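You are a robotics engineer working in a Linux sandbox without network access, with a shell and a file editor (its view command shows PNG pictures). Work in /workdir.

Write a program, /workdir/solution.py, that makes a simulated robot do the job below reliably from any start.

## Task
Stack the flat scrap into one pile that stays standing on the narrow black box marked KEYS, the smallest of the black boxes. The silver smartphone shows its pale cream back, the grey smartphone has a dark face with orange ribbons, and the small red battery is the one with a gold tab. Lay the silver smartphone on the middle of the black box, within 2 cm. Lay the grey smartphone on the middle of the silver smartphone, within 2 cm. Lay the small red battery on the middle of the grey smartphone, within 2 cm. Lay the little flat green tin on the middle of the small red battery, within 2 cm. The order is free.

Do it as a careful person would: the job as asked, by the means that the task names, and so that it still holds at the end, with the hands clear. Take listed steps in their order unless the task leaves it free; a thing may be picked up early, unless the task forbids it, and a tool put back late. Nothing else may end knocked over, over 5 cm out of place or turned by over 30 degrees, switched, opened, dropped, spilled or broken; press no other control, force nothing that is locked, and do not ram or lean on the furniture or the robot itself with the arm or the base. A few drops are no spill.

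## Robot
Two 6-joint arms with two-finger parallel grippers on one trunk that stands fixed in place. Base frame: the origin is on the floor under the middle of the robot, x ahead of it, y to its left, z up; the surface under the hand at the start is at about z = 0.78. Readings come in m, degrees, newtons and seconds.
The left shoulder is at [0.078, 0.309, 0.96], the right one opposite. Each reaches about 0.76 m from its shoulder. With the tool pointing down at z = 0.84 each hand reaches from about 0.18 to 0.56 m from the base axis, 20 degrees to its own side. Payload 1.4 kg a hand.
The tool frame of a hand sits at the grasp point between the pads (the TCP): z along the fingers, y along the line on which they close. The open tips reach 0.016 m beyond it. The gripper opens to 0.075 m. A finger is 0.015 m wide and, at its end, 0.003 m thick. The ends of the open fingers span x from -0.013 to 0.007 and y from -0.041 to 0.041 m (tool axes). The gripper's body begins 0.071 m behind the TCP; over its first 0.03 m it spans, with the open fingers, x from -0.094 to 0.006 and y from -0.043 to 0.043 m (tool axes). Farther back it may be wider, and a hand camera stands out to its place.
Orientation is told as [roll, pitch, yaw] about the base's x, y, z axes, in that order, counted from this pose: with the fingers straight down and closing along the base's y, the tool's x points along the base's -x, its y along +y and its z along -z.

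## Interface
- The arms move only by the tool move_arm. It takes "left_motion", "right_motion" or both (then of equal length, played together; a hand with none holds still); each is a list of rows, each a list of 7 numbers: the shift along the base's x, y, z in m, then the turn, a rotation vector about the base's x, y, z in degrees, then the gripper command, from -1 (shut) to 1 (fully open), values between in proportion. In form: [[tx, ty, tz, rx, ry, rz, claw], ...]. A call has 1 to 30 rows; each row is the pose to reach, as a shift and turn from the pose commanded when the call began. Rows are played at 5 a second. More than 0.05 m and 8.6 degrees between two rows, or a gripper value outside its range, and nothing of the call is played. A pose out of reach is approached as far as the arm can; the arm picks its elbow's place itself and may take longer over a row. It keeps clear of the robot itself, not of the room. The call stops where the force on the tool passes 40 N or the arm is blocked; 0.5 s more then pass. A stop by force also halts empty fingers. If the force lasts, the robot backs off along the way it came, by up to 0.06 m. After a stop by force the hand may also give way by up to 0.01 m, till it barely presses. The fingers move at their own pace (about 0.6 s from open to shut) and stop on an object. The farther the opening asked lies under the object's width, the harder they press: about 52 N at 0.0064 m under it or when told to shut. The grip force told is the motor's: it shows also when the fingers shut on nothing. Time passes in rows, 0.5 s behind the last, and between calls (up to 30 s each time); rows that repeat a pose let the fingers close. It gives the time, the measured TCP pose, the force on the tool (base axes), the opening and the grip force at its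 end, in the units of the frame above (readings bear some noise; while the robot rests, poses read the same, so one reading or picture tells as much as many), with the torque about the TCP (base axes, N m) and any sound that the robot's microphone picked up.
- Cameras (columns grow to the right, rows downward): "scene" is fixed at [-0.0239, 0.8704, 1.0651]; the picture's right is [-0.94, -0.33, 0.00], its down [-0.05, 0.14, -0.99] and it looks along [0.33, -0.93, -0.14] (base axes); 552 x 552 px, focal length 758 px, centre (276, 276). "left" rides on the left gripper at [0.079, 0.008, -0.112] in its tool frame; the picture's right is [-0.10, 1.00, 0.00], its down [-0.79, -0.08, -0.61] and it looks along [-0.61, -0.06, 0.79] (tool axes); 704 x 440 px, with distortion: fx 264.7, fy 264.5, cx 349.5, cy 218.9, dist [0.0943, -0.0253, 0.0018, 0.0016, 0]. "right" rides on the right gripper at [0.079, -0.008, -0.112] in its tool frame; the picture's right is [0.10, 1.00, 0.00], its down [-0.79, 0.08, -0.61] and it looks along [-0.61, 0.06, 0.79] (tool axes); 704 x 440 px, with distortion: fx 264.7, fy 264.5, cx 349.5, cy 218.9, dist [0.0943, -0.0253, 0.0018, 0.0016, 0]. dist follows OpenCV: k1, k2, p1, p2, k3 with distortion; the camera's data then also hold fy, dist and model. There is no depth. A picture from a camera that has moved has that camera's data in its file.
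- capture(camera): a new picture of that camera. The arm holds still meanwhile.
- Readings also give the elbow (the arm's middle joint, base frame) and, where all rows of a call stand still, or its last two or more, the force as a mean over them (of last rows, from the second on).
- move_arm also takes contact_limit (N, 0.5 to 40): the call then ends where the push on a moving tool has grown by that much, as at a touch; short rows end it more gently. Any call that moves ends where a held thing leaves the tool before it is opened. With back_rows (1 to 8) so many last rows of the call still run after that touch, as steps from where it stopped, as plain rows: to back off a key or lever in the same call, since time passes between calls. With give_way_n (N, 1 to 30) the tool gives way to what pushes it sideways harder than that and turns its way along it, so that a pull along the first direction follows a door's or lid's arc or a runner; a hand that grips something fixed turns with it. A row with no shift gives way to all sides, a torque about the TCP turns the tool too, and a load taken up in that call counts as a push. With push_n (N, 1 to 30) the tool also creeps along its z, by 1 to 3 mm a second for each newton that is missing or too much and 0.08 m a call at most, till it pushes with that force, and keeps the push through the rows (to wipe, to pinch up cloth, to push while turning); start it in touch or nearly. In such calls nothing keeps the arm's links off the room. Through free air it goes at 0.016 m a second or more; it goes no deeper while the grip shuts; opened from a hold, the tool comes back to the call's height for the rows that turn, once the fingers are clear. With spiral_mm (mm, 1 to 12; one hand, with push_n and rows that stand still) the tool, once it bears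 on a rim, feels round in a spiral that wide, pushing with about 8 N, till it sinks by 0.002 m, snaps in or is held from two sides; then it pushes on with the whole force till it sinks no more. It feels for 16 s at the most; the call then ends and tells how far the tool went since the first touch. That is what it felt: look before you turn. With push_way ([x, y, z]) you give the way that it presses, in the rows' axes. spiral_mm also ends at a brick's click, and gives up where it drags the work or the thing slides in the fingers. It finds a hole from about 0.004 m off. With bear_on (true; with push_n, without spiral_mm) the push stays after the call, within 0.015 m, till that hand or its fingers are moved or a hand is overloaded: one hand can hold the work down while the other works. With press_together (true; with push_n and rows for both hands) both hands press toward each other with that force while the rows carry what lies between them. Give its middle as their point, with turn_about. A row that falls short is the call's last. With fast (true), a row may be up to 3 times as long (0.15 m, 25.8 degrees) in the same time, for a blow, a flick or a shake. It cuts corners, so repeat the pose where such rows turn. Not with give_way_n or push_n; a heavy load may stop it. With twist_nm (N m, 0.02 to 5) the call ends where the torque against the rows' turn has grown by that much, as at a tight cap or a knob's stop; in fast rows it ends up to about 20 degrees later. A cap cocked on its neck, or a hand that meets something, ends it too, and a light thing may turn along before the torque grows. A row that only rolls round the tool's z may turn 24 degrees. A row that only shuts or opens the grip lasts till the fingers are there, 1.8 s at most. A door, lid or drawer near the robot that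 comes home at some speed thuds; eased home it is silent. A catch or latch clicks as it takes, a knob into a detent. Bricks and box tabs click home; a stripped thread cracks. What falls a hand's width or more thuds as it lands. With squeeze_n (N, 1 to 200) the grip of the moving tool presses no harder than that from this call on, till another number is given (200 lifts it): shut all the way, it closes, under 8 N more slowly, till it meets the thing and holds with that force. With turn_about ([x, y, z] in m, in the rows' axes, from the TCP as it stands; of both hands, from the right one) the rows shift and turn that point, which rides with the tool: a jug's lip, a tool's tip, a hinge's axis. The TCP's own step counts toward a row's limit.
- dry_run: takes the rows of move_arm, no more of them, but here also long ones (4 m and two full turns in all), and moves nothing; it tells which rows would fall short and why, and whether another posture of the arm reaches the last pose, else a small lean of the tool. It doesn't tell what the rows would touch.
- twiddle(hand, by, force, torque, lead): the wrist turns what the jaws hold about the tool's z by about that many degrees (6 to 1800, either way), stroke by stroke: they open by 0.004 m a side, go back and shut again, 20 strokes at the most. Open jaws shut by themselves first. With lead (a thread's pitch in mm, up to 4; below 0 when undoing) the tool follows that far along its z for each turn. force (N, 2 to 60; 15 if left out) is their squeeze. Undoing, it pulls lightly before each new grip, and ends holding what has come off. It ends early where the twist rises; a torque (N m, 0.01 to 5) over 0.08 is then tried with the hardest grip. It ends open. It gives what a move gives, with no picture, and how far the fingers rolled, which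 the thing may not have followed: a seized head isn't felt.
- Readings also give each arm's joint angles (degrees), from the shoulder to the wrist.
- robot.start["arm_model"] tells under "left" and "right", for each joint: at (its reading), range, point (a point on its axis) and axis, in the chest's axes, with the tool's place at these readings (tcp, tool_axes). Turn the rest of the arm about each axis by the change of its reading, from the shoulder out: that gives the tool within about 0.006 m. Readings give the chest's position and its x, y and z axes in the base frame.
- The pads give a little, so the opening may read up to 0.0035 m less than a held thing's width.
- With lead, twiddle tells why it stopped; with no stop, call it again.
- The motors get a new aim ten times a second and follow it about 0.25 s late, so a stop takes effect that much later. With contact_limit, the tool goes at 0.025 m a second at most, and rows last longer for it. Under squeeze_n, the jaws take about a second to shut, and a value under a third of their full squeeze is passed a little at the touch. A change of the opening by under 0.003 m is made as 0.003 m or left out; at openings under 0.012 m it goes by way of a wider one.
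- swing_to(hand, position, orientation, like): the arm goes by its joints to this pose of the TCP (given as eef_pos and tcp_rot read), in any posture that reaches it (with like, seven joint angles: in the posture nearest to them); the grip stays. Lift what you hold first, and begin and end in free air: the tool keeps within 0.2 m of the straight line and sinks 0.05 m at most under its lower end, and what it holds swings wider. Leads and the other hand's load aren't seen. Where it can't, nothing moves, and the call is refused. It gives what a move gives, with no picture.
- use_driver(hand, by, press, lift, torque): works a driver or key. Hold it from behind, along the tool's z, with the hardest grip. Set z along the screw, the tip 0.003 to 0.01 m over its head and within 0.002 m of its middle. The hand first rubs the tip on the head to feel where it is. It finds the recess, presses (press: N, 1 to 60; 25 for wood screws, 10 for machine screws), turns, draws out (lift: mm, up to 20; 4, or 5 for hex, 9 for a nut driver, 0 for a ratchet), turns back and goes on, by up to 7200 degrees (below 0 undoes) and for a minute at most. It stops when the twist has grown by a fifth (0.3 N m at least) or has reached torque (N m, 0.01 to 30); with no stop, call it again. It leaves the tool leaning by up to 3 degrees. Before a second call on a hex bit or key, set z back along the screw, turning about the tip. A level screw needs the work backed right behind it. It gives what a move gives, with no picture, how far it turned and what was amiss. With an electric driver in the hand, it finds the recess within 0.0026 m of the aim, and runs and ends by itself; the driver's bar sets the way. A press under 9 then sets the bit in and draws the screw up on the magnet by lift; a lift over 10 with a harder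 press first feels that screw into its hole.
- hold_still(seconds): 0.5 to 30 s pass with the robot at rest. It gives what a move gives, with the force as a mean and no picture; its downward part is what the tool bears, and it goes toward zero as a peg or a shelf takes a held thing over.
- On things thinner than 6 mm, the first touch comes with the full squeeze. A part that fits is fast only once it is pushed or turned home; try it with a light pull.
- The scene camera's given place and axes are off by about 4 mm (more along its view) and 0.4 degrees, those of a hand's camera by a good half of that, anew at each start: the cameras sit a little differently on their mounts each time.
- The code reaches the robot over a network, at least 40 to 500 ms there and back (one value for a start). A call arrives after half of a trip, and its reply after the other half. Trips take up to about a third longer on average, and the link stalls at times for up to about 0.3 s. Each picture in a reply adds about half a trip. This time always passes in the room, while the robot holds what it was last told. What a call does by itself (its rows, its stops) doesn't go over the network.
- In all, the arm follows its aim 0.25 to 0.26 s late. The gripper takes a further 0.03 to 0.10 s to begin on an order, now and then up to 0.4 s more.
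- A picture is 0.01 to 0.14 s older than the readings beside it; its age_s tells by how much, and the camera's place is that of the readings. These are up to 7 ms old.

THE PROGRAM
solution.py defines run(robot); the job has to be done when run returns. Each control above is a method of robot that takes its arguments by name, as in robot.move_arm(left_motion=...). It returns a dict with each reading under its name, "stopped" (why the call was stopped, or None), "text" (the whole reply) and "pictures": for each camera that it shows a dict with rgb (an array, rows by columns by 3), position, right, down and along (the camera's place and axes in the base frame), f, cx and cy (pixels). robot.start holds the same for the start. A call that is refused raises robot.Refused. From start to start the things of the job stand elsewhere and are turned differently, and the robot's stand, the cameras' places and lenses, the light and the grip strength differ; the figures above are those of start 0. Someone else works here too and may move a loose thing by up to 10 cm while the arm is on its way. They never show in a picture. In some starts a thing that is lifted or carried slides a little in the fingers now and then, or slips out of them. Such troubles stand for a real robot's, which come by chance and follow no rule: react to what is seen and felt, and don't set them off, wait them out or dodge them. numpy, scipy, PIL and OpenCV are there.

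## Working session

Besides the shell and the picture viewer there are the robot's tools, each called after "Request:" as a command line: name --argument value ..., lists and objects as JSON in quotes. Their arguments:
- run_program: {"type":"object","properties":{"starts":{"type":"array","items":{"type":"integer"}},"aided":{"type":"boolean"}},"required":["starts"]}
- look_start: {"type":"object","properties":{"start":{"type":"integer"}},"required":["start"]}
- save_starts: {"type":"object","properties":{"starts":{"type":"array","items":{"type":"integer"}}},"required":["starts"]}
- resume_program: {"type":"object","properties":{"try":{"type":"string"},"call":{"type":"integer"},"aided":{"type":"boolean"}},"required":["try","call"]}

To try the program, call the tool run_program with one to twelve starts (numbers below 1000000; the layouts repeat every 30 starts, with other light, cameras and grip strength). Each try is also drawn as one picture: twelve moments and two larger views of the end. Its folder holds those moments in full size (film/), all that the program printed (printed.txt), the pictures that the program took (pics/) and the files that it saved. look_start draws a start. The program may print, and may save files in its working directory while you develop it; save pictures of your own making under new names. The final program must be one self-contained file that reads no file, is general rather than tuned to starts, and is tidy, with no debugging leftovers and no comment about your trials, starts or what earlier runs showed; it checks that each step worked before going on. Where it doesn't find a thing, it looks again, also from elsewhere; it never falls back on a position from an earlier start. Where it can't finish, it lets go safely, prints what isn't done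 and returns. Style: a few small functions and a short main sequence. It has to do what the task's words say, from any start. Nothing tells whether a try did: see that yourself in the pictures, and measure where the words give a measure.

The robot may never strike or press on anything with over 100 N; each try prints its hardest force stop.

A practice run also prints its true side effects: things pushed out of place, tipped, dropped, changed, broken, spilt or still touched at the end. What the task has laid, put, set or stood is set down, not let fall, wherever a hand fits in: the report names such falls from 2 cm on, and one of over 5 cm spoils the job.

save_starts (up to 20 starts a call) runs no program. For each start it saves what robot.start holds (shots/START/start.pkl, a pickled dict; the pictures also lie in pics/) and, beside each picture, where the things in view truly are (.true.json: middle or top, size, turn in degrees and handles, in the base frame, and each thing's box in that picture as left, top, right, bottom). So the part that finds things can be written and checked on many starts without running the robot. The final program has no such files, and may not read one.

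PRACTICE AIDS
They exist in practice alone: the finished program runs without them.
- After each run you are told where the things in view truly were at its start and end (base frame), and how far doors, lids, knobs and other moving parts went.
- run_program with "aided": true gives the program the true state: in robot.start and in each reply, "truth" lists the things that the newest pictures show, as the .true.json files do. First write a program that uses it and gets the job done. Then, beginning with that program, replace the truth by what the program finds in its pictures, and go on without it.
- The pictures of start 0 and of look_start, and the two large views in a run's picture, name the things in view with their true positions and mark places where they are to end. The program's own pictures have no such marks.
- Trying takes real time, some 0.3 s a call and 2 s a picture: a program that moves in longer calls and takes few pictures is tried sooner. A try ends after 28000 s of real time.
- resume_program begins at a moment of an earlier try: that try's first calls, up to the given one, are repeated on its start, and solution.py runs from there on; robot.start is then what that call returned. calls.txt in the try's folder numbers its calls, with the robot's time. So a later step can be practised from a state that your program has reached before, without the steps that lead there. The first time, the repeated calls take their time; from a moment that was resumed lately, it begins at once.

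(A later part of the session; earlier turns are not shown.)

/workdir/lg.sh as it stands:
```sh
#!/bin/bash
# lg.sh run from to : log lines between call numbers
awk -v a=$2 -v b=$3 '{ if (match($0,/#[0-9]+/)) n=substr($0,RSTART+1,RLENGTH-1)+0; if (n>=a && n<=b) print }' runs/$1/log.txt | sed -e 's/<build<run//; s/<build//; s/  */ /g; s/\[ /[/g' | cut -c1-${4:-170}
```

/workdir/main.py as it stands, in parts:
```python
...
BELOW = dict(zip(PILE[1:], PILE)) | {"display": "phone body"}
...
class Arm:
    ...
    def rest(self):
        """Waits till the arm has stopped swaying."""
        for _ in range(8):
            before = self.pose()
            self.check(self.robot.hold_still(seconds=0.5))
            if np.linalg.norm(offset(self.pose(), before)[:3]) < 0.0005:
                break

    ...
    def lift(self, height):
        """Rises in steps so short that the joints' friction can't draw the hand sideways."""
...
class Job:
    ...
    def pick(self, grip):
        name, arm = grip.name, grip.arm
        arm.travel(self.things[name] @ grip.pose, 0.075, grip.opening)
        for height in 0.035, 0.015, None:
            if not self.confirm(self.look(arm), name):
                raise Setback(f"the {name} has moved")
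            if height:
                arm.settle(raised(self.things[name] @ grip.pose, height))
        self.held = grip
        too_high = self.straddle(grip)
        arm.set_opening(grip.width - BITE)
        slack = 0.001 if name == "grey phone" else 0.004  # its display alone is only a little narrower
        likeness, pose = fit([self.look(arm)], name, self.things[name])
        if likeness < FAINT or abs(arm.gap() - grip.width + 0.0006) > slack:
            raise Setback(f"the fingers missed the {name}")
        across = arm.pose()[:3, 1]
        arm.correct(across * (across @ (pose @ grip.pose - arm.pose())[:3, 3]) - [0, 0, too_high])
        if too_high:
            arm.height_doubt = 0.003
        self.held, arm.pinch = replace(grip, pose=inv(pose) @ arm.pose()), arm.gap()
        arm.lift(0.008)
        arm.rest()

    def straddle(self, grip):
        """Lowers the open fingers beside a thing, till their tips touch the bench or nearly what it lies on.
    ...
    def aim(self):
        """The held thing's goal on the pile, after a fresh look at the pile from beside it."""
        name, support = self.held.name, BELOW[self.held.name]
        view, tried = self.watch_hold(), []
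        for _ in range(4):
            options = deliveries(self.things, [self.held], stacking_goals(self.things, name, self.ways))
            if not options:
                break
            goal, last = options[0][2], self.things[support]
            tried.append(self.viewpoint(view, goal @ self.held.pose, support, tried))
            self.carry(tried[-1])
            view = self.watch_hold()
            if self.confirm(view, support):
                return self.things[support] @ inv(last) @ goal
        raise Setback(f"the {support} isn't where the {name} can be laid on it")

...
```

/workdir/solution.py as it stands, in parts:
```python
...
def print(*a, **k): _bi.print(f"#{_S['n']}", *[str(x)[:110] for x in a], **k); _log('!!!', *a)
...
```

View /workdir/runs/031_start177/film.png

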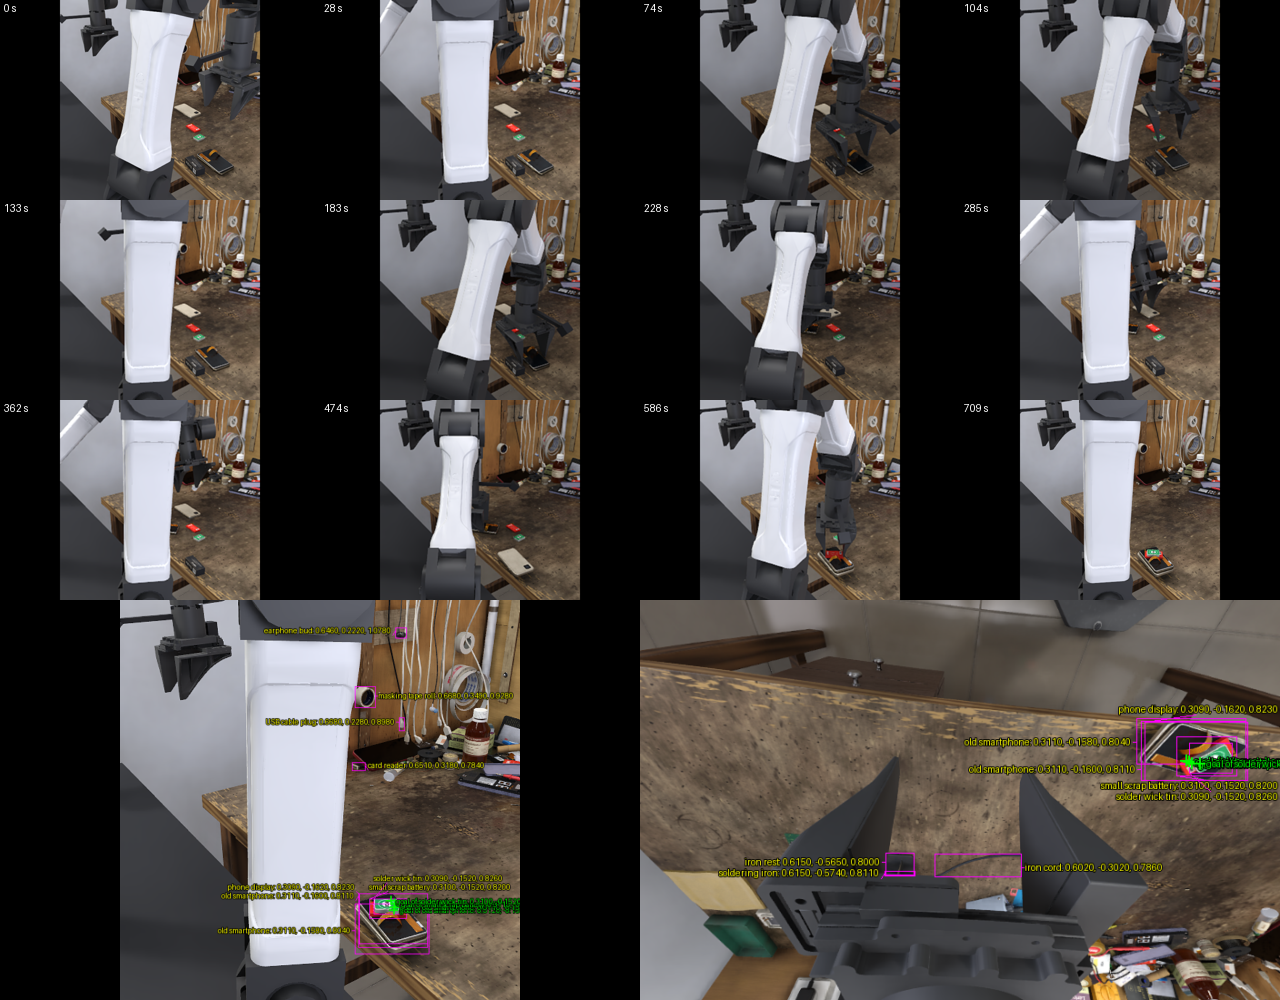

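```bash
cd /workdir && ./lg.sh 031_start177 42 60 170; echo ...; ./lg.sh 031_start177 180 200 170; grep "FOUND\|PLAN" runs/031_start177/log.txt | cut -c1-150
```

```text
 #42 t82.2 r lower<straddle<pick n2 ask[0. 0. -2.] got[0. 0. 0.] rot[0. 0. 0.] z1.3 F[-1.4, -0.6, 5.2] o0.0718 g0.0
 #43 t83.2 r lower<straddle<pick n2 ask[0. 0. -2.] got[0. 0. -0.1] rot[0. 0. 0.] z1.2 F[-2.3, -0.4, 5.7] o0.0718 g0.1
 #44 t84.1 r lower<straddle<pick n2 ask[0. 0. 8.] got[0. -0.1 0.2] rot[0. 0. 0.] z1.4 F[-0.9, -0.5, 2.0] o0.0718 g0.0
 #45 t86.3 r set_opening<pick<transfer n6 ask[0. 0. 0.] got[1.6 0.7 0. ] rot[0.1 -0.4 0. ] z1.4 F[1.5, 1.3, 2.3] o0.0493 g50.2
LOOK #46 specks 243 change[0. -0.4 -0.1 0. -0. 0. ] err[4. 8.5 1.9 1.4 -3. 1.6] tipz 1.3
 FIT pick<transfer grey phone s=0.77 own[0. -1.6 0. 0. 0. 2.3] at[371.3 -172.4 789.5 -87.4 0. 0. ]
CORRECT right [-1.3 -0. -1.4] -> [1.8 -5. 138.9]
 #47 t87.9 r lift<pick<transfer n2 ask[0. 0. 4.] got[-0.2 -0.2 0.1] rot[0. 0. 0.] z-0.0 F[0.6, 0.6, -0.3] o0.0493 g49.8
 #48 t88.8 r lift<pick<transfer n2 ask[0.2 0.2 4. ] got[-1.2 -0.8 0.2] rot[-0.2 0.4 -0. ] z0.2 F[-5.0, -2.5, -1.2] o0.0493 g50.2
 #49 t89.8 r lift<pick<transfer n2 ask[1.4 1. 4. ] got[-0.9 0.3 1.6] rot[-0.4 0.6 0.2] z1.8 F[1.2, 0.6, -3.0] o0.0493 g50.1
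 #50 t90.8 r lift<pick<transfer n2 ask[2.3 0.7 4. ] got[1.1 0.5 2.5] rot[-0. 0.4 -0. ] z4.3 F[-0.1, 1.2, -2.5] o0.0493 g50.6
 #51 t91.8 r lift<pick<transfer n2 ask[1.2 0.2 4. ] got[1.5 0.8 4. ] rot[-0. 0.2 0.1] z8.3 F[-0.7, -0.1, -2.9] o0.0493 g50.4
 #53 t94.4 r move<travel<carry n5 ask[0. 0. 34.6] got[0.3 -0.3 34.2] rot[-0. 0.1 -0. ] z42.6 F[-0.8, 1.2, -3.5] o0.0493 g49.6
 #54 t96.8 r move<travel<carry n17 ask[-6.3 105.3 0.2] got[3.9 34.4 9.3] rot[0.4 -1.8 45.3] z51.7 F[0.4, -0.4, 1.0] o0.0424 g0.2 clock: 96.8
left_eef_pos: [0.2779, 0.4213, 0.9805]
left_tcp_rot: [0.4, 0.4, 0.1]
left_wrist_force: [-0.3, 0.1, -0.3]
left_ft_torque: [0.02, 0.01, 0.02]
left_opening: 0.075
left_gripper_force: 0.1
left_joint angles: [-24.6, 3.7, 0.0, 100.7, 75.8, 90.5, -24.5]
left_elbow: [0.094, 0.315, 1.2228]
right_eef_pos: [0.3731, -0.1453, 0.8474]
right_tcp_rot: [1.6, 1.2, 65.1]
right_wrist_force: [0.4, -0.4, 1.
!!! Setback: the right hand has lost its hold.
 #56 t98.8 r lift<let_go<put_down n2 ask[0. 0. 1.2] got[-0.3 -0.3 0.1] rot[-0.1 0.1 -0. ] z51.7 F[-0.5, -1.0, 0.4] o0.0424 g0.1
 #57 t99.8 r lift<let_go<put_down n2 ask[0.3 0.3 1.2] got[-1. -0.6 0.4] rot[-0.1 0.3 -0. ] z52.1 F[-1.9, -1.7, -1.4] o0.0424 g0.0
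 #58 t100.8 r lift<let_go<put_down n2 ask[1.3 0.9 1.2] got[0.2 0.3 0.4] rot[-0.1 0.2 0.1] z52.5 F[-1.0, 0.2, -0.4] o0.0424 g0.1
 #59 t102.8 r set_opening<let_go<put_down n6 ask[0. 0. 0.] got[0.9 0.5 1. ] rot[0.1 0.1 -0.1] z53.5 F[-1.6, -1.7, -1.0] o0.0563 g0.0
 #60 t103.7 r lift<let_go<put_down n2 ask[0. 0. 4.] got[-0.5 -0.1 1.2] rot[-0.1 0.2 -0. ] z54.7 F[-0.2, -0.5, -2.0] o0.0563 g0.1
...
 #180 t275.1 l lower<straddle<pick n2 ask[0. 0. -2.] got[0.9 -0.6 -1.5] rot[-0. -0.3 0. ] z-0.7 F[-2.8, 0.7, 0.8] o0.075 g0.1
 #181 t276.1 l lower<straddle<pick n2 ask[0. 0. -2.] got[0. 0. -0.2] rot[0. 0. 0.] z-0.9 F[-3.3, 0.7, 2.0] o0.075 g0.0
 #182 t277.1 l lower<straddle<pick n2 ask[0. 0. -2.] got[0. -0.1 -0.1] rot[-0.1 0. 0. ] z-1.0 F[-3.9, 1.3, 3.0] o0.075 g0.0
 #183 t278.0 l lower<straddle<pick n2 ask[0. 0. 4.] got[0. 0.2 0.3] rot[0. 0. 0.] z-0.7 F[-1.0, -0.2, 0.8] o0.075 g0.1
 #184 t280.2 l set_opening<pick<transfer n6 ask[0. 0. 0.] got[-0.1 -0.2 0.1] rot[-0.1 0.1 0.1] z-0.6 F[1.8, -1.1, 2.5] o0.051 g50.5
LOOK #185 specks 233 change[0.3 0.3 -0.1 -0. -0. 0.2] err[1.8 1. -1.3 -0.6 1.1 0.1] tipz -0.7
 FIT pick<transfer silver phone s=0.53 own[-0.1 -2.3 0. 0. 0. -1.1] at[491.8 94. 788. -91.3 0. 0. ]
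CORRECT left [-1.9 -0. 0.7] -> [-0.8 -5.4 138.4]
 #186 t281.8 l lift<pick<transfer n2 ask[0. 0. 4.] got[0.1 0.2 0.2] rot[0. 0. 0.1] z0.2 F[2.1, -1.1, 0.4] o0.051 g49.7
 #187 t282.8 l lift<pick<transfer n2 ask[-0.1 -0.2 4. ] got[-0.4 -0.3 0.2] rot[0. 0. 0.] z0.4 F[-1.2, 0.2, -1.6] o0.051 g50.4
 #188 t283.8 l lift<pick<transfer n2 ask[0.3 0.1 4. ] got[-0.2 0.4 0.2] rot[0.1 0.1 0. ] z0.6 F[-0.2, 0.1, -1.8] o0.051 g50.3
 #189 t284.7 l lift<pick<transfer n2 ask[0.5 -0.3 4. ] got[-2.8 0.9 0.8] rot[0.4 1. -0.1] z1.4 F[-1.2, 0.3, -2.6] o0.051 g50.3
 #190 t285.7 l lift<pick<transfer n2 ask[3.3 -1.2 4. ] got[0.2 0.4 1.2] rot[0.4 1. 0. ] z2.6 F[1.0, -0.5, -3.2] o0.051 g50.6
 #191 t286.7 l lift<pick<transfer n2 ask[3.1 -1.6 4. ] got[3.9 -1.5 3.9] rot[0. -0.1 0.1] z6.5 F[2.5, -0.4, -3.5] o0.051 g50.3
 #192 t287.7 l lift<pick<transfer n2 ask[-0.8 -0.1 4. ] got[0.6 -0.5 4.6] rot[-0.1 -0.4 0.1] z11.2 F[2.0, -1.4, -2.3] o0.051 g50.4
LOOK #194 specks 261 change[-0.1 0.4 -1. 0. 0.1 -0.1] err[-0.1 1.4 -1.6 -0.6 1.2 -0. ] tipz 10.2
 guess silver phone s=0.56 at[493.8 93.9 798.2 -90.5 -0.1 0.4]
 FIT locate<watch_hold<aim silver phone s=0.41 own[0.3 -0.1 -1.1 2.2 0.3 0.4] at[493.8 93.6 797.1 -90.1 0.2 2.5]
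 #195 t291.7 l move<travel<carry n5 ask[0. 0. 37.1] got[3.4 -0.7 40.8] rot[-0.2 -0.7 0. ] z51.0 F[-1.3, -0.7, 0.1] o0.0443 g0.0 clock: 291.7
left_eef_pos: [0.4969, 0.0985, 0.85]
left_tcp_rot: [2.3, -29.8, -91.1]
left_wrist_force: [-1.3, -0.7, 0.1]
left_ft_torque: [-0.02, -0.01, 0.02]
left_opening: 0.0443
left_gripper_force: 0.0
left_joint angles: [20.0, 42.6, 0.0, 76.3, 48.1, 62.8, -67.4]
left_elbow: [0.247, 0.232, 1.154]
right_eef_pos: [0.2795, -0.4201, 0.988]
right_tcp_rot: [-1.8, 1.0, -1.7]
right_wrist_force: [0.4, 0.3,
!!! Setback: the left hand has lost its hold.
 #197 t293.7 l lift<let_go<put_down n2 ask[0. 0. 1.2] got[-0.1 0. 0.1] rot[0. 0. 0.] z51.2 F[0.6, 0.7, 0.0] o0.0443 g0.0
 #198 t294.7 l lift<let_go<put_down n2 ask[0.1 0. 1.2] got[-0.3 0.1 0. ] rot[0. 0.1 -0.1] z51.2 F[-0.7, -0.5, -0.7] o0.0443 g0.0
 #199 t295.7 l lift<let_go<put_down n2 ask[0.4 -0.1 1.2] got[-0.4 0.4 0.6] rot[0.1 0.3 0. ] z51.8 F[-2.9, 0.6, -1.4] o0.0443 g0.0
 #200 t296.7 l lift<let_go<put_down n2 ask[0.8 -0.5 1.2] got[2.3 -1.1 3.6] rot[-0.1 -0.2 0. ] z55.4 F[5.7, -1.2, 0.3] o0.0443 g0.1
FOUND box [ 314.7 -159.5  800.    81.7    0.     0. ]
FOUND silver phone [493.7  92.7 788.  -89.4   0.    0. ]
FOUND grey phone [ 373.4 -173.1  789.5  -90.     0.     0. ]
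FOUND battery [436.9  -8.2 785.  -89.9   0.    0. ]
FOUND tin [ 415.4  -61.5  786.  -175.4    0.     0. ]
PLAN grey phone right [180.   0.   0.] open 0.072 strain [-1.8 -1.1 -3.9 -2.3] [-0.1 -0.4 -5.6 -0.3] to [358.6  40.  789.5 135.    0.    0. ] cpu 1.0
FOUND box [ 314.5 -159.4  800.    81.8    0.     0. ]
FOUND silver phone [493.7  92.6 788.  -89.4   0.    0. ]
FOUND grey phone [ 377.  -157.4  789.5  -96.9    0.     0. ]
FOUND battery [436.9  -8.2 785.  -89.7   0.    0. ]
FOUND tin [ 415.3  -61.5  786.  -175.3    0.     0. ]
PLAN grey phone right [180.   0.   0.] open 0.072 strain [-1.5 -1.  -4.2 -2.8] [-0.2 -0.4 -5.6 -0.4] to [358.6  40.  789.5 135.    0.    0. ] cpu 0.8
PLAN silver phone left [  0. -30.   0.] open 0.074 strain [-0.4 -1.3 -5.3 -1.8] [-0.2 -1.7 -5.6 -3.8] to [ 314.5 -159.4  808.   -98.2    0.     0. ] c
FOUND box [ 314.5 -159.3  800.    81.6    0.     0. ]
FOUND silver phone [493.3  92.5 788.  -93.4   0.    0. ]
FOUND grey phone [357.9  40.9 789.5 134.2   0.    0. ]
FOUND battery [437.   -8.2 785.  -90.2   0.    0. ]
FOUND tin [ 415.3  -61.5  786.  -175.3    0.     0. ]
PLAN silver phone left [  0. -20.   0.] open 0.074 strain [-0.1 -0.8 -5.7 -1.6] [ 0.5 -0.8 -6.3 -3.8] to [ 314.5 -159.3  808.   -98.4    0.     0. ] c
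PLAN grey phone right [0. 0. 0.] open 0.072 strain [ 0.  -0.3 -5.8 -1. ] [-2.3 -1.  -3.3 -3.3] to [ 313.6 -160.   817.5   80.7    0.     0. ] cpu 0.1
PLAN battery right [ 90. -10.   0.] open 0.066 strain [ 0.3 -0.5 -6.1 -3.8] [-2.7 -1.4 -2.9 -4.9] to [ 315.8 -153.8  822.5  -38.1    0.     0. ] cpu 0
PLAN tin right [-90.   0.   0.] open 0.051 strain [-0.2 -0.4 -5.6 -2.6] [-2.  -0.8 -3.7 -5. ] to [ 314.2 -153.6  828.5  141.5    0.     0. ] cpu 0.1
FOUND box [ 314.6 -159.6  800.    81.2    0.     0. ]
FOUND silver phone [ 312.9 -160.6  808.   -98.7    0.     0. ]
FOUND grey phone [ 313.4 -160.5  817.5   81.8    0.     0. ]
FOUND battery [ 313.6 -154.   822.5  -37.8    0.     0. ]
FOUND tin [ 311.8 -154.3  828.5  142.7    0.     0. ]
```

```bash
cd /workdir && export OMP_NUM_THREADS=1 && python - <<'E'
s=open('main.py').read()
def rep(a,b):
    global s
    assert s.count(a)==1,a
    s=s.replace(a,b)
rep('''        arm.lift(0.008)
        arm.rest()

    def straddle''','''        arm.lift(0.008)

    def straddle''')
rep('''        name, support = self.held.name, BELOW[self.held.name]
        view, tried''','''        name, support = self.held.name, BELOW[self.held.name]
        self.held.arm.rest()
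        view, tried''')
rep('''        """Waits till the arm has stopped swaying."""''','''        """Waits till the arm has stopped swaying, so that pictures and readings agree."""''')
open('main.py','w').write(s)
import ast,collections,re
t=ast.parse(s)
defs=[n.name for n in ast.walk(t) if isinstance(n,(ast.FunctionDef,ast.ClassDef))]
for n in t.body:
    if isinstance(n,ast.Assign): defs+= [x.id for tg in n.targets for x in ast.walk(tg) if isinstance(x,ast.Name)]
    if isinstance(n,(ast.Import,ast.ImportFrom)): defs+=[a.asname or a.name for a in n.names]
print('unused:',[d for d in defs if len(re.findall(r'\b'+d+r'\b',s))<2])
print('longest functions:',sorted(((n.end_lineno-n.lineno+1,n.name) for n in ast.walk(t) if isinstance(n,ast.FunctionDef)),reverse=True)[:6])
E
awk 'length>120' main.py; grep -n "open(\|pickle\|truth\|trial\|debug\|import os\|sleep" main.py; grep -n "print(" main.py; cp main.py main_v12.py; cp main.py solution.py; python -c "import solution"; md5sum solution.py
```

```text
unused: []
longest functions: [(28, 'fit_once'), (26, 'guesses'), (21, 'pick'), (21, 'align'), (19, 'survey'), (17, 'put_down')]
979:                print("The pile stands.")
983:            print(f"Setback: {setback}.")
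987:    print("Not done: the pile is unchecked or lacks these things:", *job.missing(), sep="\n  ")
56fdb2ffdd3e496567c5b51b624011fe  solution.py
```

Request:
run_program --starts '[300,304,308,309,310,314,315,317,318,321,323,324]'

```text
start 300: the program ran to its end; ended at 470 s after 325 calls; force stops 0; side effects: none; picture: runs/032_start300/film.png
truly, at the start (base frame, m): old smartphone middle [0.424, 0.093, 0.784], turned -90.0 degrees; spares box middle [0.29, -0.064, 0.79], turned -162.0 degrees; old smartphone middle [0.32, -0.17, 0.783], turned -90.0 degrees; small scrap battery middle [0.417, -0.003, 0.782], turned -90.0 degrees; solder wick tin middle [0.46, -0.043, 0.783], turned 133.0 degrees; phone display middle [0.32, -0.168, 0.795], turned -93.0 degrees; iron cord middle [0.552, -0.302, 0.786]; SIM adapter middle [0.632, -0.277, 0.781], turned 4.0 degrees; charging socket middle [0.555, 0.045, 0.781], turned -80.0 degrees; station heat knob middle [0.649, -0.286, 0.807], turned to -120.0 degrees (shut -120.0, open 120.0); masking tape roll middle [0.618, 0.349, 0.928], turned 0.0 degrees; plastic card middle [0.665, -0.244, 0.78], turned -178.0 degrees; sticker film middle [0.678, -0.197, 0.781], turned -166.0 degrees; station power switch middle [0.685, -0.27, 0.813], turned to -10.0 degrees (shut -10.0, open 10.0); earphone bud middle [0.596, 0.222, 1.078], turned -91.0 degrees; SIM adapter middle [0.696, -0.154, 0.78], turned -147.0 degrees
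truly, at the end (base frame, m): old smartphone middle [0.289, -0.063, 0.804], turned 18.0 degrees; spares box middle [0.289, -0.064, 0.79], turned -162.0 degrees; old smartphone middle [0.291, -0.064, 0.811], turned -164.0 degrees; small scrap battery middle [0.283, -0.059, 0.82], turned -103.0 degrees; solder wick tin middle [0.282, -0.061, 0.826], turned 79.0 degrees; soldering iron middle [0.565, -0.574, 0.811], turned 0.0 degrees; iron cord middle [0.552, -0.302, 0.786]; masking tape roll middle [0.618, 0.349, 0.928], turned 0.0 degrees; iron rest middle [0.565, -0.565, 0.8], turned -90.0 degrees; earphone bud middle [0.596, 0.222, 1.078], turned -91.0 degrees; card reader middle [0.601, 0.318, 0.784], turned -178.0 degrees; USB cable plug middle [0.618, 0.228, 0.898], turned -92.0 degrees; phone display middle [0.291, -0.058, 0.823], turned -166.0 degrees; speaker board middle [0.525, -0.7, 0.781], turned -90.0 degrees; USB cable middle [0.62, 0.232, 1.118]; USB cable middle [0.639, 0.238, 1.101]
truly, parts that move: station heat knob turns from -120 (shut) to 120 (open) degrees: -120 at the start, -120 to -120 on the way, -120 at the end; station power switch turns from -10 (shut) to 10 (open) degrees: -10 at the start, -10 to -10 on the way, -10 at the end
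The pile stands.

start 304: the program ran to its end; ended at 434 s after 336 calls; force stops 0; side effects: none; picture: runs/032_start304/film.png
truly, at the start (base frame, m): old smartphone middle [0.489, 0.2, 0.784], turned -90.0 degrees; spares box middle [0.411, -0.059, 0.79], turned 29.0 degrees; old smartphone middle [0.42, -0.17, 0.783], turned -90.0 degrees; small scrap battery middle [0.418, 0.041, 0.782], turned -90.0 degrees; solder wick tin middle [0.496, -0.197, 0.783], turned 144.0 degrees; phone display middle [0.42, -0.168, 0.795], turned -93.0 degrees; iron cord middle [0.652, -0.302, 0.786]; SIM adapter middle [0.732, -0.277, 0.781], turned 4.0 degrees; station heat knob middle [0.749, -0.286, 0.807], turned to -120.0 degrees (shut -120.0, open 120.0); plastic card middle [0.765, -0.244, 0.78], turned -178.0 degrees; station power switch middle [0.785, -0.27, 0.813], turned to -10.0 degrees (shut -10.0, open 10.0); sticker film middle [0.778, -0.197, 0.781], turned -166.0 degrees; masking tape roll middle [0.718, 0.349, 0.928], turned 0.0 degrees
truly, at the end (base frame, m): old smartphone middle [0.412, -0.062, 0.804], turned -149.0 degrees; spares box middle [0.411, -0.059, 0.79], turned 29.0 degrees; old smartphone middle [0.412, -0.062, 0.811], turned -150.0 degrees; small scrap battery middle [0.406, -0.066, 0.82], turned -90.0 degrees; solder wick tin middle [0.408, -0.065, 0.826], turned 90.0 degrees; phone display middle [0.413, -0.061, 0.823], turned -152.0 degrees; iron cord middle [0.652, -0.302, 0.786]; soldering iron middle [0.665, -0.574, 0.811], turned 0.0 degrees
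truly, parts that move: station heat knob turns from -120 (shut) to 120 (open) degrees: -120 at the start, -120 to -120 on the way, -120 at the end; station power switch turns from -10 (shut) to 10 (open) degrees: -10 at the start, -10 to -10 on the way, -10 at the end
The pile stands.

start 308: the program ran to its end; ended at 413 s after 318 calls; force stops 0; side effects: none; picture: runs/032_start308/film.png
truly, at the start (base frame, m): old smartphone middle [0.524, 0.101, 0.784], turned -90.0 degrees; spares box middle [0.354, -0.054, 0.79], turned -140.0 degrees; old smartphone middle [0.37, -0.17, 0.783], turned -90.0 degrees; small scrap battery middle [0.505, 0.008, 0.782], turned -90.0 degrees; solder wick tin middle [0.46, -0.125, 0.783], turned 114.0 degrees; phone display middle [0.37, -0.168, 0.795], turned -93.0 degrees; masking tape roll middle [0.668, 0.349, 0.928], turned 0.0 degrees; iron cord middle [0.602, -0.302, 0.786]; card reader middle [0.651, 0.318, 0.784], turned -178.0 degrees; USB cable plug middle [0.668, 0.228, 0.898], turned -92.0 degrees
truly, at the end (base frame, m): old smartphone middle [0.352, -0.053, 0.804], turned 41.0 degrees; spares box middle [0.354, -0.055, 0.79], turned -140.0 degrees; old smartphone middle [0.352, -0.053, 0.811], turned -140.0 degrees; small scrap battery middle [0.348, -0.055, 0.82], turned -79.0 degrees; solder wick tin middle [0.349, -0.054, 0.826], turned 101.0 degrees; iron cord middle [0.602, -0.302, 0.786]; phone display middle [0.356, -0.05, 0.823], turned -143.0 degrees; iron rest middle [0.615, -0.565, 0.8], turned -90.0 degrees; card reader middle [0.651, 0.318, 0.784], turned -178.0 degrees; USB cable plug middle [0.668, 0.228, 0.898], turned -92.0 degrees
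truly, parts that move: station power switch turns from -10 (shut) to 10 (open) degrees: -10 at the start, -10 to -10 on the way, -10 at the end; station heat knob turns from -120 (shut) to 120 (open) degrees: -120 at the start, -120 to -120 on the way, -120 at the end
The pile stands.

start 309: the program ran to its end; ended at 1070 s after 634 calls; force stops 0; side effects: none; picture: runs/032_start309/film.png
truly, at the start (base frame, m): old smartphone middle [0.48, 0.217, 0.784], turned -90.0 degrees; spares box middle [0.37, 0.028, 0.79], turned 61.0 degrees; old smartphone middle [0.37, -0.12, 0.783], turned -90.0 degrees; small scrap battery middle [0.495, 0.123, 0.782], turned -90.0 degrees; solder wick tin middle [0.465, -0.106, 0.783], turned -16.0 degrees; phone display middle [0.37, -0.118, 0.795], turned -93.0 degrees; masking tape roll middle [0.668, 0.399, 0.928], turned 0.0 degrees; iron cord middle [0.602, -0.252, 0.786]; card reader middle [0.651, 0.368, 0.784], turned -178.0 degrees
truly, at the end (base frame, m): old smartphone middle [0.372, 0.03, 0.804], turned -117.0 degrees; spares box middle [0.371, 0.028, 0.79], turned 61.0 degrees; old smartphone middle [0.37, 0.027, 0.811], turned -120.0 degrees; small scrap battery middle [0.373, 0.018, 0.82], turned -55.0 degrees; solder wick tin middle [0.374, 0.017, 0.826], turned -53.0 degrees; soldering iron middle [0.615, -0.524, 0.811], turned 0.0 degrees; iron rest middle [0.615, -0.515, 0.8], turned -90.0 degrees; iron cord middle [0.602, -0.252, 0.786]; card reader middle [0.651, 0.368, 0.784], turned -178.0 degrees; phone display middle [0.373, 0.03, 0.823], turned -120.0 degrees
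truly, parts that move: station heat knob turns from -120 (shut) to 120 (open) degrees: -120 at the start, -120 to -120 on the way, -120 at the end; station power switch turns from -10 (shut) to 10 (open) degrees: -10 at the start, -10 to -10 on the way, -10 at the end
Setback: the tin has moved.
The pile stands.

start 310: the program ran to its end; ended at 498 s after 352 calls; force stops 0; side effects: none; picture: runs/032_start310/film.png
truly, at the start (base frame, m): old smartphone middle [0.413, 0.103, 0.784], turned -90.0 degrees; spares box middle [0.341, -0.065, 0.79], turned 83.0 degrees; old smartphone middle [0.37, -0.17, 0.783], turned -90.0 degrees; small scrap battery middle [0.362, 0.068, 0.782], turned -90.0 degrees; solder wick tin middle [0.495, -0.129, 0.783], turned -170.0 degrees; phone display middle [0.37, -0.168, 0.795], turned -93.0 degrees; masking tape roll middle [0.668, 0.349, 0.928], turned 0.0 degrees; iron cord middle [0.602, -0.302, 0.786]
truly, at the end (base frame, m): old smartphone middle [0.343, -0.069, 0.804], turned -97.0 degrees; spares box middle [0.341, -0.065, 0.79], turned 83.0 degrees; old smartphone middle [0.341, -0.071, 0.811], turned -99.0 degrees; small scrap battery middle [0.343, -0.081, 0.82], turned 141.0 degrees; solder wick tin middle [0.345, -0.081, 0.826], turned -115.0 degrees; iron cord middle [0.602, -0.302, 0.786]; phone display middle [0.344, -0.067, 0.823], turned -100.0 degrees; soldering iron middle [0.615, -0.574, 0.811], turned 0.0 degrees; iron rest middle [0.615, -0.565, 0.8], turned -90.0 degrees; card reader middle [0.651, 0.318, 0.784], turned -178.0 degrees; USB cable plug middle [0.668, 0.228, 0.898], turned -92.0 degrees
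truly, parts that move: station heat knob turns from -120 (shut) to 120 (open) degrees: -120 at the start, -120 to -120 on the way, -120 at the end; station power switch turns from -10 (shut) to 10 (open) degrees: -10 at the start, -10 to -10 on the way, -10 at the end
Setback: the tin has moved.
The pile stands.

start 314: the program ran to its end; ended at 614 s after 340 calls; force stops 0; side effects: none; picture: runs/032_start314/film.png
truly, at the start (base frame, m): old smartphone middle [0.434, 0.23, 0.784], turned -90.0 degrees; spares box middle [0.282, -0.038, 0.79], turned -66.0 degrees; old smartphone middle [0.32, -0.17, 0.783], turned -90.0 degrees; small scrap battery middle [0.473, 0.016, 0.782], turned -90.0 degrees; solder wick tin middle [0.399, -0.254, 0.783], turned -27.0 degrees; phone display middle [0.32, -0.168, 0.795], turned -93.0 degrees; masking tape roll middle [0.618, 0.349, 0.928], turned 0.0 degrees; iron cord middle [0.552, -0.302, 0.786]; card reader middle [0.601, 0.318, 0.784], turned -178.0 degrees; USB cable plug middle [0.618, 0.228, 0.898], turned -92.0 degrees; SIM adapter middle [0.632, -0.277, 0.781], turned 4.0 degrees; station heat knob middle [0.649, -0.286, 0.807], turned to -120.0 degrees (shut -120.0, open 120.0); USB cable plug middle [0.639, 0.23, 0.863], turned -100.0 degrees; USB cable middle [0.62, 0.232, 1.118]; flux syringe middle [0.628, 0.242, 0.789], turned -155.0 degrees; USB cable middle [0.639, 0.238, 1.101]
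truly, at the end (base frame, m): old smartphone middle [0.283, -0.039, 0.804], turned -66.0 degrees; spares box middle [0.282, -0.038, 0.79], turned -66.0 degrees; old smartphone middle [0.282, -0.04, 0.811], turned -66.0 degrees; small scrap battery middle [0.284, -0.047, 0.82], turned 173.0 degrees; solder wick tin middle [0.284, -0.047, 0.826], turned -9.0 degrees; soldering iron middle [0.565, -0.574, 0.811], turned 0.0 degrees; iron cord middle [0.552, -0.302, 0.786]; iron rest middle [0.565, -0.565, 0.8], turned -90.0 degrees; card reader middle [0.601, 0.318, 0.784], turned -178.0 degrees; speaker board middle [0.525, -0.7, 0.781], turned -90.0 degrees; phone display middle [0.281, -0.038, 0.823], turned -68.0 degrees; station heat knob middle [0.649, -0.286, 0.807], turned to -120.0 degrees (shut -120.0, open 120.0); SIM adapter middle [0.632, -0.277, 0.781], turned 4.0 degrees; flux syringe middle [0.628, 0.242, 0.789], turned -155.0 degrees
truly, parts that move: station heat knob turns from -120 (shut) to 120 (open) degrees: -120 at the start, -120 to -120 on the way, -120 at the end; station power switch turns from -10 (shut) to 10 (open) degrees: -10 at the start, -10 to -10 on the way, -10 at the end
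Setback: the silver phone has moved.
The pile stands.

start 315: the program ran to its end; ended at 566 s after 317 calls; force stops 0; side effects: none; picture: runs/032_start315/film.png
truly, at the start (base frame, m): old smartphone middle [0.344, 0.231, 0.784], turned -90.0 degrees; spares box middle [0.354, -0.022, 0.79], turned 46.0 degrees; old smartphone middle [0.32, -0.12, 0.783], turned -90.0 degrees; small scrap battery middle [0.356, 0.083, 0.782], turned -90.0 degrees; solder wick tin middle [0.436, -0.124, 0.783], turned 71.0 degrees; phone display middle [0.32, -0.118, 0.795], turned -93.0 degrees; charging socket middle [0.545, 0.276, 0.781], turned -40.0 degrees; charging socket middle [0.555, 0.095, 0.781], turned -80.0 degrees; USB cable plug middle [0.618, 0.278, 0.898], turned -92.0 degrees; USB cable plug middle [0.639, 0.281, 0.863], turned -100.0 degrees; iron cord middle [0.552, -0.252, 0.786]; USB cable middle [0.62, 0.282, 1.118]; USB cable plug middle [0.66, 0.268, 0.859], turned -90.0 degrees; USB cable middle [0.639, 0.288, 1.101]; flux syringe middle [0.628, 0.292, 0.789], turned -155.0 degrees; masking tape roll middle [0.618, 0.399, 0.928], turned 0.0 degrees
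truly, at the end (base frame, m): old smartphone middle [0.353, -0.022, 0.804], turned -163.0 degrees; spares box middle [0.353, -0.022, 0.79], turned 47.0 degrees; old smartphone middle [0.352, -0.023, 0.811], turned -135.0 degrees; small scrap battery middle [0.346, -0.028, 0.82], turned -73.0 degrees; solder wick tin middle [0.348, -0.026, 0.826], turned 107.0 degrees; soldering iron middle [0.565, -0.524, 0.811], turned 0.0 degrees; iron cord middle [0.552, -0.252, 0.786]; iron rest middle [0.565, -0.515, 0.8], turned -90.0 degrees; USB cable plug middle [0.618, 0.278, 0.898], turned -92.0 degrees; card reader middle [0.601, 0.368, 0.784], turned -178.0 degrees; USB cable middle [0.639, 0.288, 1.101]; USB cable plug middle [0.639, 0.281, 0.863], turned -100.0 degrees; speaker board middle [0.525, -0.65, 0.781], turned -90.0 degrees; flux syringe middle [0.628, 0.292, 0.789], turned -155.0 degrees; USB cable middle [0.661, 0.284, 1.096]; phone display middle [0.353, -0.022, 0.823], turned -136.0 degrees
truly, parts that move: station heat knob turns from -120 (shut) to 120 (open) degrees: -120 at the start, -120 to -120 on the way, -120 at the end; station power switch turns from -10 (shut) to 10 (open) degrees: -10 at the start, -10 to -10 on the way, -10 at the end
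The pile stands.

start 317: the program ran to its end; ended at 486 s after 326 calls; force stops 0; side effects: none; picture: runs/032_start317/film.png
truly, at the start (base frame, m): old smartphone middle [0.496, 0.203, 0.784], turned -90.0 degrees; spares box middle [0.369, -0.07, 0.79], turned -34.0 degrees; old smartphone middle [0.42, -0.17, 0.783], turned -90.0 degrees; small scrap battery middle [0.434, 0.036, 0.782], turned -90.0 degrees; solder wick tin middle [0.539, -0.073, 0.783], turned 27.0 degrees; phone display middle [0.42, -0.168, 0.795], turned -93.0 degrees; iron cord middle [0.652, -0.302, 0.786]
truly, at the end (base frame, m): old smartphone middle [0.367, -0.069, 0.804], turned -154.0 degrees; spares box middle [0.369, -0.069, 0.79], turned -34.0 degrees; old smartphone middle [0.368, -0.069, 0.811], turned 143.0 degrees; small scrap battery middle [0.361, -0.062, 0.82], turned -154.0 degrees; solder wick tin middle [0.362, -0.062, 0.826], turned -50.0 degrees; phone display middle [0.369, -0.069, 0.823], turned 142.0 degrees; iron cord middle [0.652, -0.302, 0.786]
truly, parts that move: station heat knob turns from -120 (shut) to 120 (open) degrees: -120 at the start, -120 to -120 on the way, -120 at the end; station power switch turns from -10 (shut) to 10 (open) degrees: -10 at the start, -10 to -10 on the way, -10 at the end
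The pile stands.

start 318: the program ran to its end; ended at 604 s after 362 calls; force stops 0; side effects: none; picture: runs/032_start318/film.png
truly, at the start (base frame, m): old smartphone middle [0.526, 0.177, 0.784], turned -90.0 degrees; spares box middle [0.408, -0.08, 0.79], turned 166.0 degrees; old smartphone middle [0.37, -0.17, 0.783], turned -90.0 degrees; small scrap battery middle [0.533, 0.089, 0.782], turned -90.0 degrees; solder wick tin middle [0.52, -0.191, 0.783], turned -127.0 degrees; phone display middle [0.37, -0.168, 0.795], turned -93.0 degrees; iron cord middle [0.602, -0.302, 0.786]; SIM adapter middle [0.682, -0.277, 0.781], turned 4.0 degrees; station heat knob middle [0.699, -0.286, 0.807], turned to -120.0 degrees (shut -120.0, open 120.0); plastic card middle [0.715, -0.244, 0.78], turned -178.0 degrees; station power switch middle [0.735, -0.27, 0.813], turned to -10.0 degrees (shut -10.0, open 10.0); sticker film middle [0.728, -0.197, 0.781], turned -166.0 degrees
truly, at the end (base frame, m): old smartphone middle [0.411, -0.081, 0.804], turned 166.0 degrees; spares box middle [0.41, -0.082, 0.79], turned 167.0 degrees; old smartphone middle [0.411, -0.081, 0.811], turned 163.0 degrees; small scrap battery middle [0.402, -0.077, 0.82], turned -135.0 degrees; solder wick tin middle [0.402, -0.077, 0.826], turned -134.0 degrees; phone display middle [0.413, -0.083, 0.823], turned 162.0 degrees; iron cord middle [0.602, -0.302, 0.786]; soldering iron middle [0.615, -0.574, 0.811], turned 0.0 degrees; iron rest middle [0.615, -0.565, 0.8], turned -90.0 degrees; card reader middle [0.651, 0.318, 0.784], turned -178.0 degrees
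truly, parts that move: station heat knob turns from -120 (shut) to 120 (open) degrees: -120 at the start, -120 to -120 on the way, -120 at the end; station power switch turns from -10 (shut) to 10 (open) degrees: -10 at the start, -10 to -10 on the way, -10 at the end
Setback: the silver phone has moved.
The pile stands.

start 321: the program ran to its end; ended at 523 s after 367 calls; force stops 0; side effects: none; picture: runs/032_start321/film.png
truly, at the start (base frame, m): old smartphone middle [0.346, 0.168, 0.784], turned -90.0 degrees; spares box middle [0.386, -0.055, 0.79], turned 44.0 degrees; old smartphone middle [0.32, -0.17, 0.783], turned -90.0 degrees; small scrap battery middle [0.318, 0.034, 0.782], turned -90.0 degrees; solder wick tin middle [0.471, -0.24, 0.783], turned -28.0 degrees; phone display middle [0.32, -0.168, 0.795], turned -93.0 degrees; masking tape roll middle [0.618, 0.349, 0.928], turned 0.0 degrees; card reader middle [0.601, 0.318, 0.784], turned -178.0 degrees; iron cord middle [0.552, -0.302, 0.786]; USB cable plug middle [0.618, 0.228, 0.898], turned -92.0 degrees; charging socket middle [0.555, 0.045, 0.781], turned -80.0 degrees; USB cable middle [0.62, 0.232, 1.118]; flux syringe middle [0.628, 0.242, 0.789], turned -155.0 degrees; USB cable middle [0.639, 0.238, 1.101]; smartphone middle [0.67, 0.317, 0.796], turned 2.0 degrees; SIM adapter middle [0.632, -0.277, 0.781], turned 4.0 degrees
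truly, at the end (base frame, m): old smartphone middle [0.386, -0.055, 0.804], turned 45.0 degrees; spares box middle [0.386, -0.055, 0.79], turned 44.0 degrees; old smartphone middle [0.385, -0.055, 0.811], turned -135.0 degrees; small scrap battery middle [0.379, -0.061, 0.82], turned -75.0 degrees; solder wick tin middle [0.376, -0.062, 0.826], turned -76.0 degrees; iron cord middle [0.552, -0.302, 0.786]; soldering iron middle [0.565, -0.574, 0.811], turned 0.0 degrees; iron rest middle [0.565, -0.565, 0.8], turned -90.0 degrees; card reader middle [0.601, 0.318, 0.784], turned -178.0 degrees; phone display middle [0.387, -0.054, 0.823], turned -138.0 degrees; USB cable plug middle [0.639, 0.23, 0.863], turned -100.0 degrees; speaker board middle [0.525, -0.7, 0.781], turned -90.0 degrees; flux syringe middle [0.628, 0.242, 0.789], turned -155.0 degrees; station heat knob middle [0.649, -0.286, 0.807], turned to -120.0 degrees (shut -120.0, open 120.0); USB cable middle [0.662, 0.234, 1.096]; SIM adapter middle [0.632, -0.277, 0.781], turned 4.0 degrees
truly, parts that move: station power switch turns from -10 (shut) to 10 (open) degrees: -10 at the start, -10 to -10 on the way, -10 at the end; station heat knob turns from -120 (shut) to 120 (open) degrees: -120 at the start, -120 to -120 on the way, -120 at the end
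Setback: the left hand has lost its hold.
The pile stands.

start 323: the program ran to its end; ended at 550 s after 327 calls; force stops 0; side effects: none; picture: runs/032_start323/film.png
truly, at the start (base frame, m): old smartphone middle [0.431, 0.231, 0.784], turned -90.0 degrees; spares box middle [0.323, -0.029, 0.79], turned 58.0 degrees; old smartphone middle [0.37, -0.12, 0.783], turned -90.0 degrees; small scrap battery middle [0.498, 0.106, 0.782], turned -90.0 degrees; solder wick tin middle [0.392, -0.005, 0.783], turned 119.0 degrees; phone display middle [0.37, -0.118, 0.795], turned -93.0 degrees; charging socket middle [0.595, 0.276, 0.781], turned -40.0 degrees; earphone bud middle [0.646, 0.272, 1.078], turned -91.0 degrees; USB cable plug middle [0.668, 0.278, 0.898], turned -92.0 degrees; USB cable plug middle [0.689, 0.28, 0.863], turned -100.0 degrees; iron cord middle [0.602, -0.252, 0.786]; USB cable middle [0.67, 0.282, 1.118]; flux syringe middle [0.678, 0.292, 0.789], turned -155.0 degrees; earphone end middle [0.657, 0.276, 1.161], turned 74.0 degrees; masking tape roll middle [0.668, 0.399, 0.928], turned 0.0 degrees; USB cable middle [0.689, 0.288, 1.101]
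truly, at the end (base frame, m): old smartphone middle [0.324, -0.029, 0.804], turned 44.0 degrees; spares box middle [0.323, -0.029, 0.79], turned 58.0 degrees; old smartphone middle [0.325, -0.029, 0.811], turned -123.0 degrees; small scrap battery middle [0.321, -0.034, 0.82], turned -60.0 degrees; solder wick tin middle [0.32, -0.032, 0.826], turned -61.0 degrees; soldering iron middle [0.615, -0.524, 0.811], turned 0.0 degrees; masking tape roll middle [0.668, 0.399, 0.928], turned 0.0 degrees; iron rest middle [0.615, -0.515, 0.8], turned -90.0 degrees; earphone bud middle [0.646, 0.272, 1.078], turned -91.0 degrees; iron cord middle [0.602, -0.252, 0.786]; card reader middle [0.651, 0.368, 0.784], turned -178.0 degrees; USB cable plug middle [0.668, 0.278, 0.898], turned -92.0 degrees; USB cable middle [0.67, 0.282, 1.118]; phone display middle [0.327, -0.029, 0.823], turned -124.0 degrees; earphone end middle [0.657, 0.276, 1.161], turned 74.0 degrees; USB cable middle [0.689, 0.288, 1.101]
truly, parts that move: station heat knob turns from -120 (shut) to 120 (open) degrees: -120 at the start, -120 to -120 on the way, -120 at the end; station power switch turns from -10 (shut) to 10 (open) degrees: -10 at the start, -10 to -10 on the way, -10 at the end
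The pile stands.

start 324: the program ran to its end; ended at 456 s after 308 calls; force stops 0; side effects: none; picture: runs/032_start324/film.png
truly, at the start (base frame, m): old smartphone middle [0.382, 0.125, 0.784], turned -90.0 degrees; spares box middle [0.283, -0.069, 0.79], turned -141.0 degrees; old smartphone middle [0.32, -0.17, 0.783], turned -90.0 degrees; small scrap battery middle [0.456, 0.128, 0.782], turned -90.0 degrees; solder wick tin middle [0.425, -0.14, 0.783], turned 28.0 degrees; phone display middle [0.32, -0.168, 0.795], turned -93.0 degrees; USB cable plug middle [0.618, 0.228, 0.898], turned -92.0 degrees; USB cable plug middle [0.639, 0.23, 0.863], turned -100.0 degrees; USB cable middle [0.62, 0.232, 1.118]; iron cord middle [0.552, -0.302, 0.786]; flux syringe middle [0.628, 0.242, 0.789], turned -155.0 degrees; USB cable middle [0.639, 0.238, 1.101]; USB cable plug middle [0.66, 0.218, 0.859], turned -90.0 degrees; masking tape roll middle [0.618, 0.349, 0.928], turned 0.0 degrees; card reader middle [0.601, 0.318, 0.784], turned -178.0 degrees; USB cable middle [0.662, 0.234, 1.096]
truly, at the end (base frame, m): old smartphone middle [0.285, -0.068, 0.804], turned -139.0 degrees; spares box middle [0.284, -0.07, 0.79], turned -141.0 degrees; old smartphone middle [0.285, -0.068, 0.811], turned -142.0 degrees; small scrap battery middle [0.279, -0.071, 0.82], turned -79.0 degrees; solder wick tin middle [0.279, -0.073, 0.826], turned -80.0 degrees; masking tape roll middle [0.618, 0.349, 0.928], turned 0.0 degrees; iron cord middle [0.552, -0.302, 0.786]; soldering iron middle [0.565, -0.574, 0.811], turned 0.0 degrees; iron rest middle [0.565, -0.565, 0.8], turned -90.0 degrees; earphone bud middle [0.596, 0.222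, 1.078], turned -91.0 degrees; card reader middle [0.601, 0.318, 0.784], turned -178.0 degrees; phone display middle [0.287, -0.067, 0.823], turned -142.0 degrees; USB cable plug middle [0.618, 0.228, 0.898], turned -92.0 degrees; USB cable middle [0.62, 0.232, 1.118]; USB cable middle [0.639, 0.238, 1.101]; earphone end middle [0.607, 0.226, 1.161], turned 74.0 degrees
truly, parts that move: station heat knob turns from -120 (shut) to 120 (open) degrees: -120 at the start, -120 to -120 on the way, -120 at the end; station power switch turns from -10 (shut) to 10 (open) degrees: -10 at the start, -10 to -10 on the way, -10 at the end
The pile stands.
```

```bash
cd /workdir && python - <<'E'
import numpy as np
R={300:[(.289,-.064),(.289,-.063),(.291,-.064),(.283,-.059),(.282,-.061)],
304:[(.411,-.059),(.412,-.062),(.412,-.062),(.406,-.066),(.408,-.065)],
308:[(.354,-.055),(.352,-.053),(.352,-.053),(.348,-.055),(.349,-.054)],
309:[(.371,.028),(.372,.03),(.37,.027),(.373,.018),(.374,.017)],
310:[(.341,-.065),(.343,-.069),(.341,-.071),(.343,-.081),(.345,-.081)],
314:[(.282,-.038),(.283,-.039),(.282,-.04),(.284,-.047),(.284,-.047)],
315:[(.353,-.022),(.353,-.022),(.352,-.023),(.346,-.028),(.348,-.026)],
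317:[(.369,-.069),(.367,-.069),(.368,-.069),(.361,-.062),(.362,-.062)],
318:[(.41,-.082),(.411,-.081),(.411,-.081),(.402,-.077),(.402,-.077)],
321:[(.386,-.055),(.386,-.055),(.385,-.055),(.379,-.061),(.376,-.062)],
323:[(.323,-.029),(.324,-.029),(.325,-.029),(.321,-.034),(.32,-.032)],
324:[(.284,-.07),(.285,-.068),(.285,-.068),(.279,-.071),(.279,-.073)]}
for s,p in R.items(): print(s,(np.linalg.norm(np.diff(p,axis=0),axis=1)*1e3).round(1))
E
ls runs/032_start309/pics/*.png | wc -l
```

```text
300 [1.  2.2 9.4 2.2]
304 [3.2 0.  7.2 2.2]
308 [2.8 0.  4.5 1.4]
309 [2.2 3.6 9.5 1.4]
310 [ 4.5  2.8 10.2  2. ]
314 [1.4 1.4 7.3 0. ]
315 [0.  1.4 7.8 2.8]
317 [2.  1.  9.9 1. ]
318 [1.4 0.  9.8 0. ]
321 [0.  1.  8.5 3.2]
323 [1.  1.  6.4 2.2]
324 [2.2 0.  6.7 2. ]
106
```

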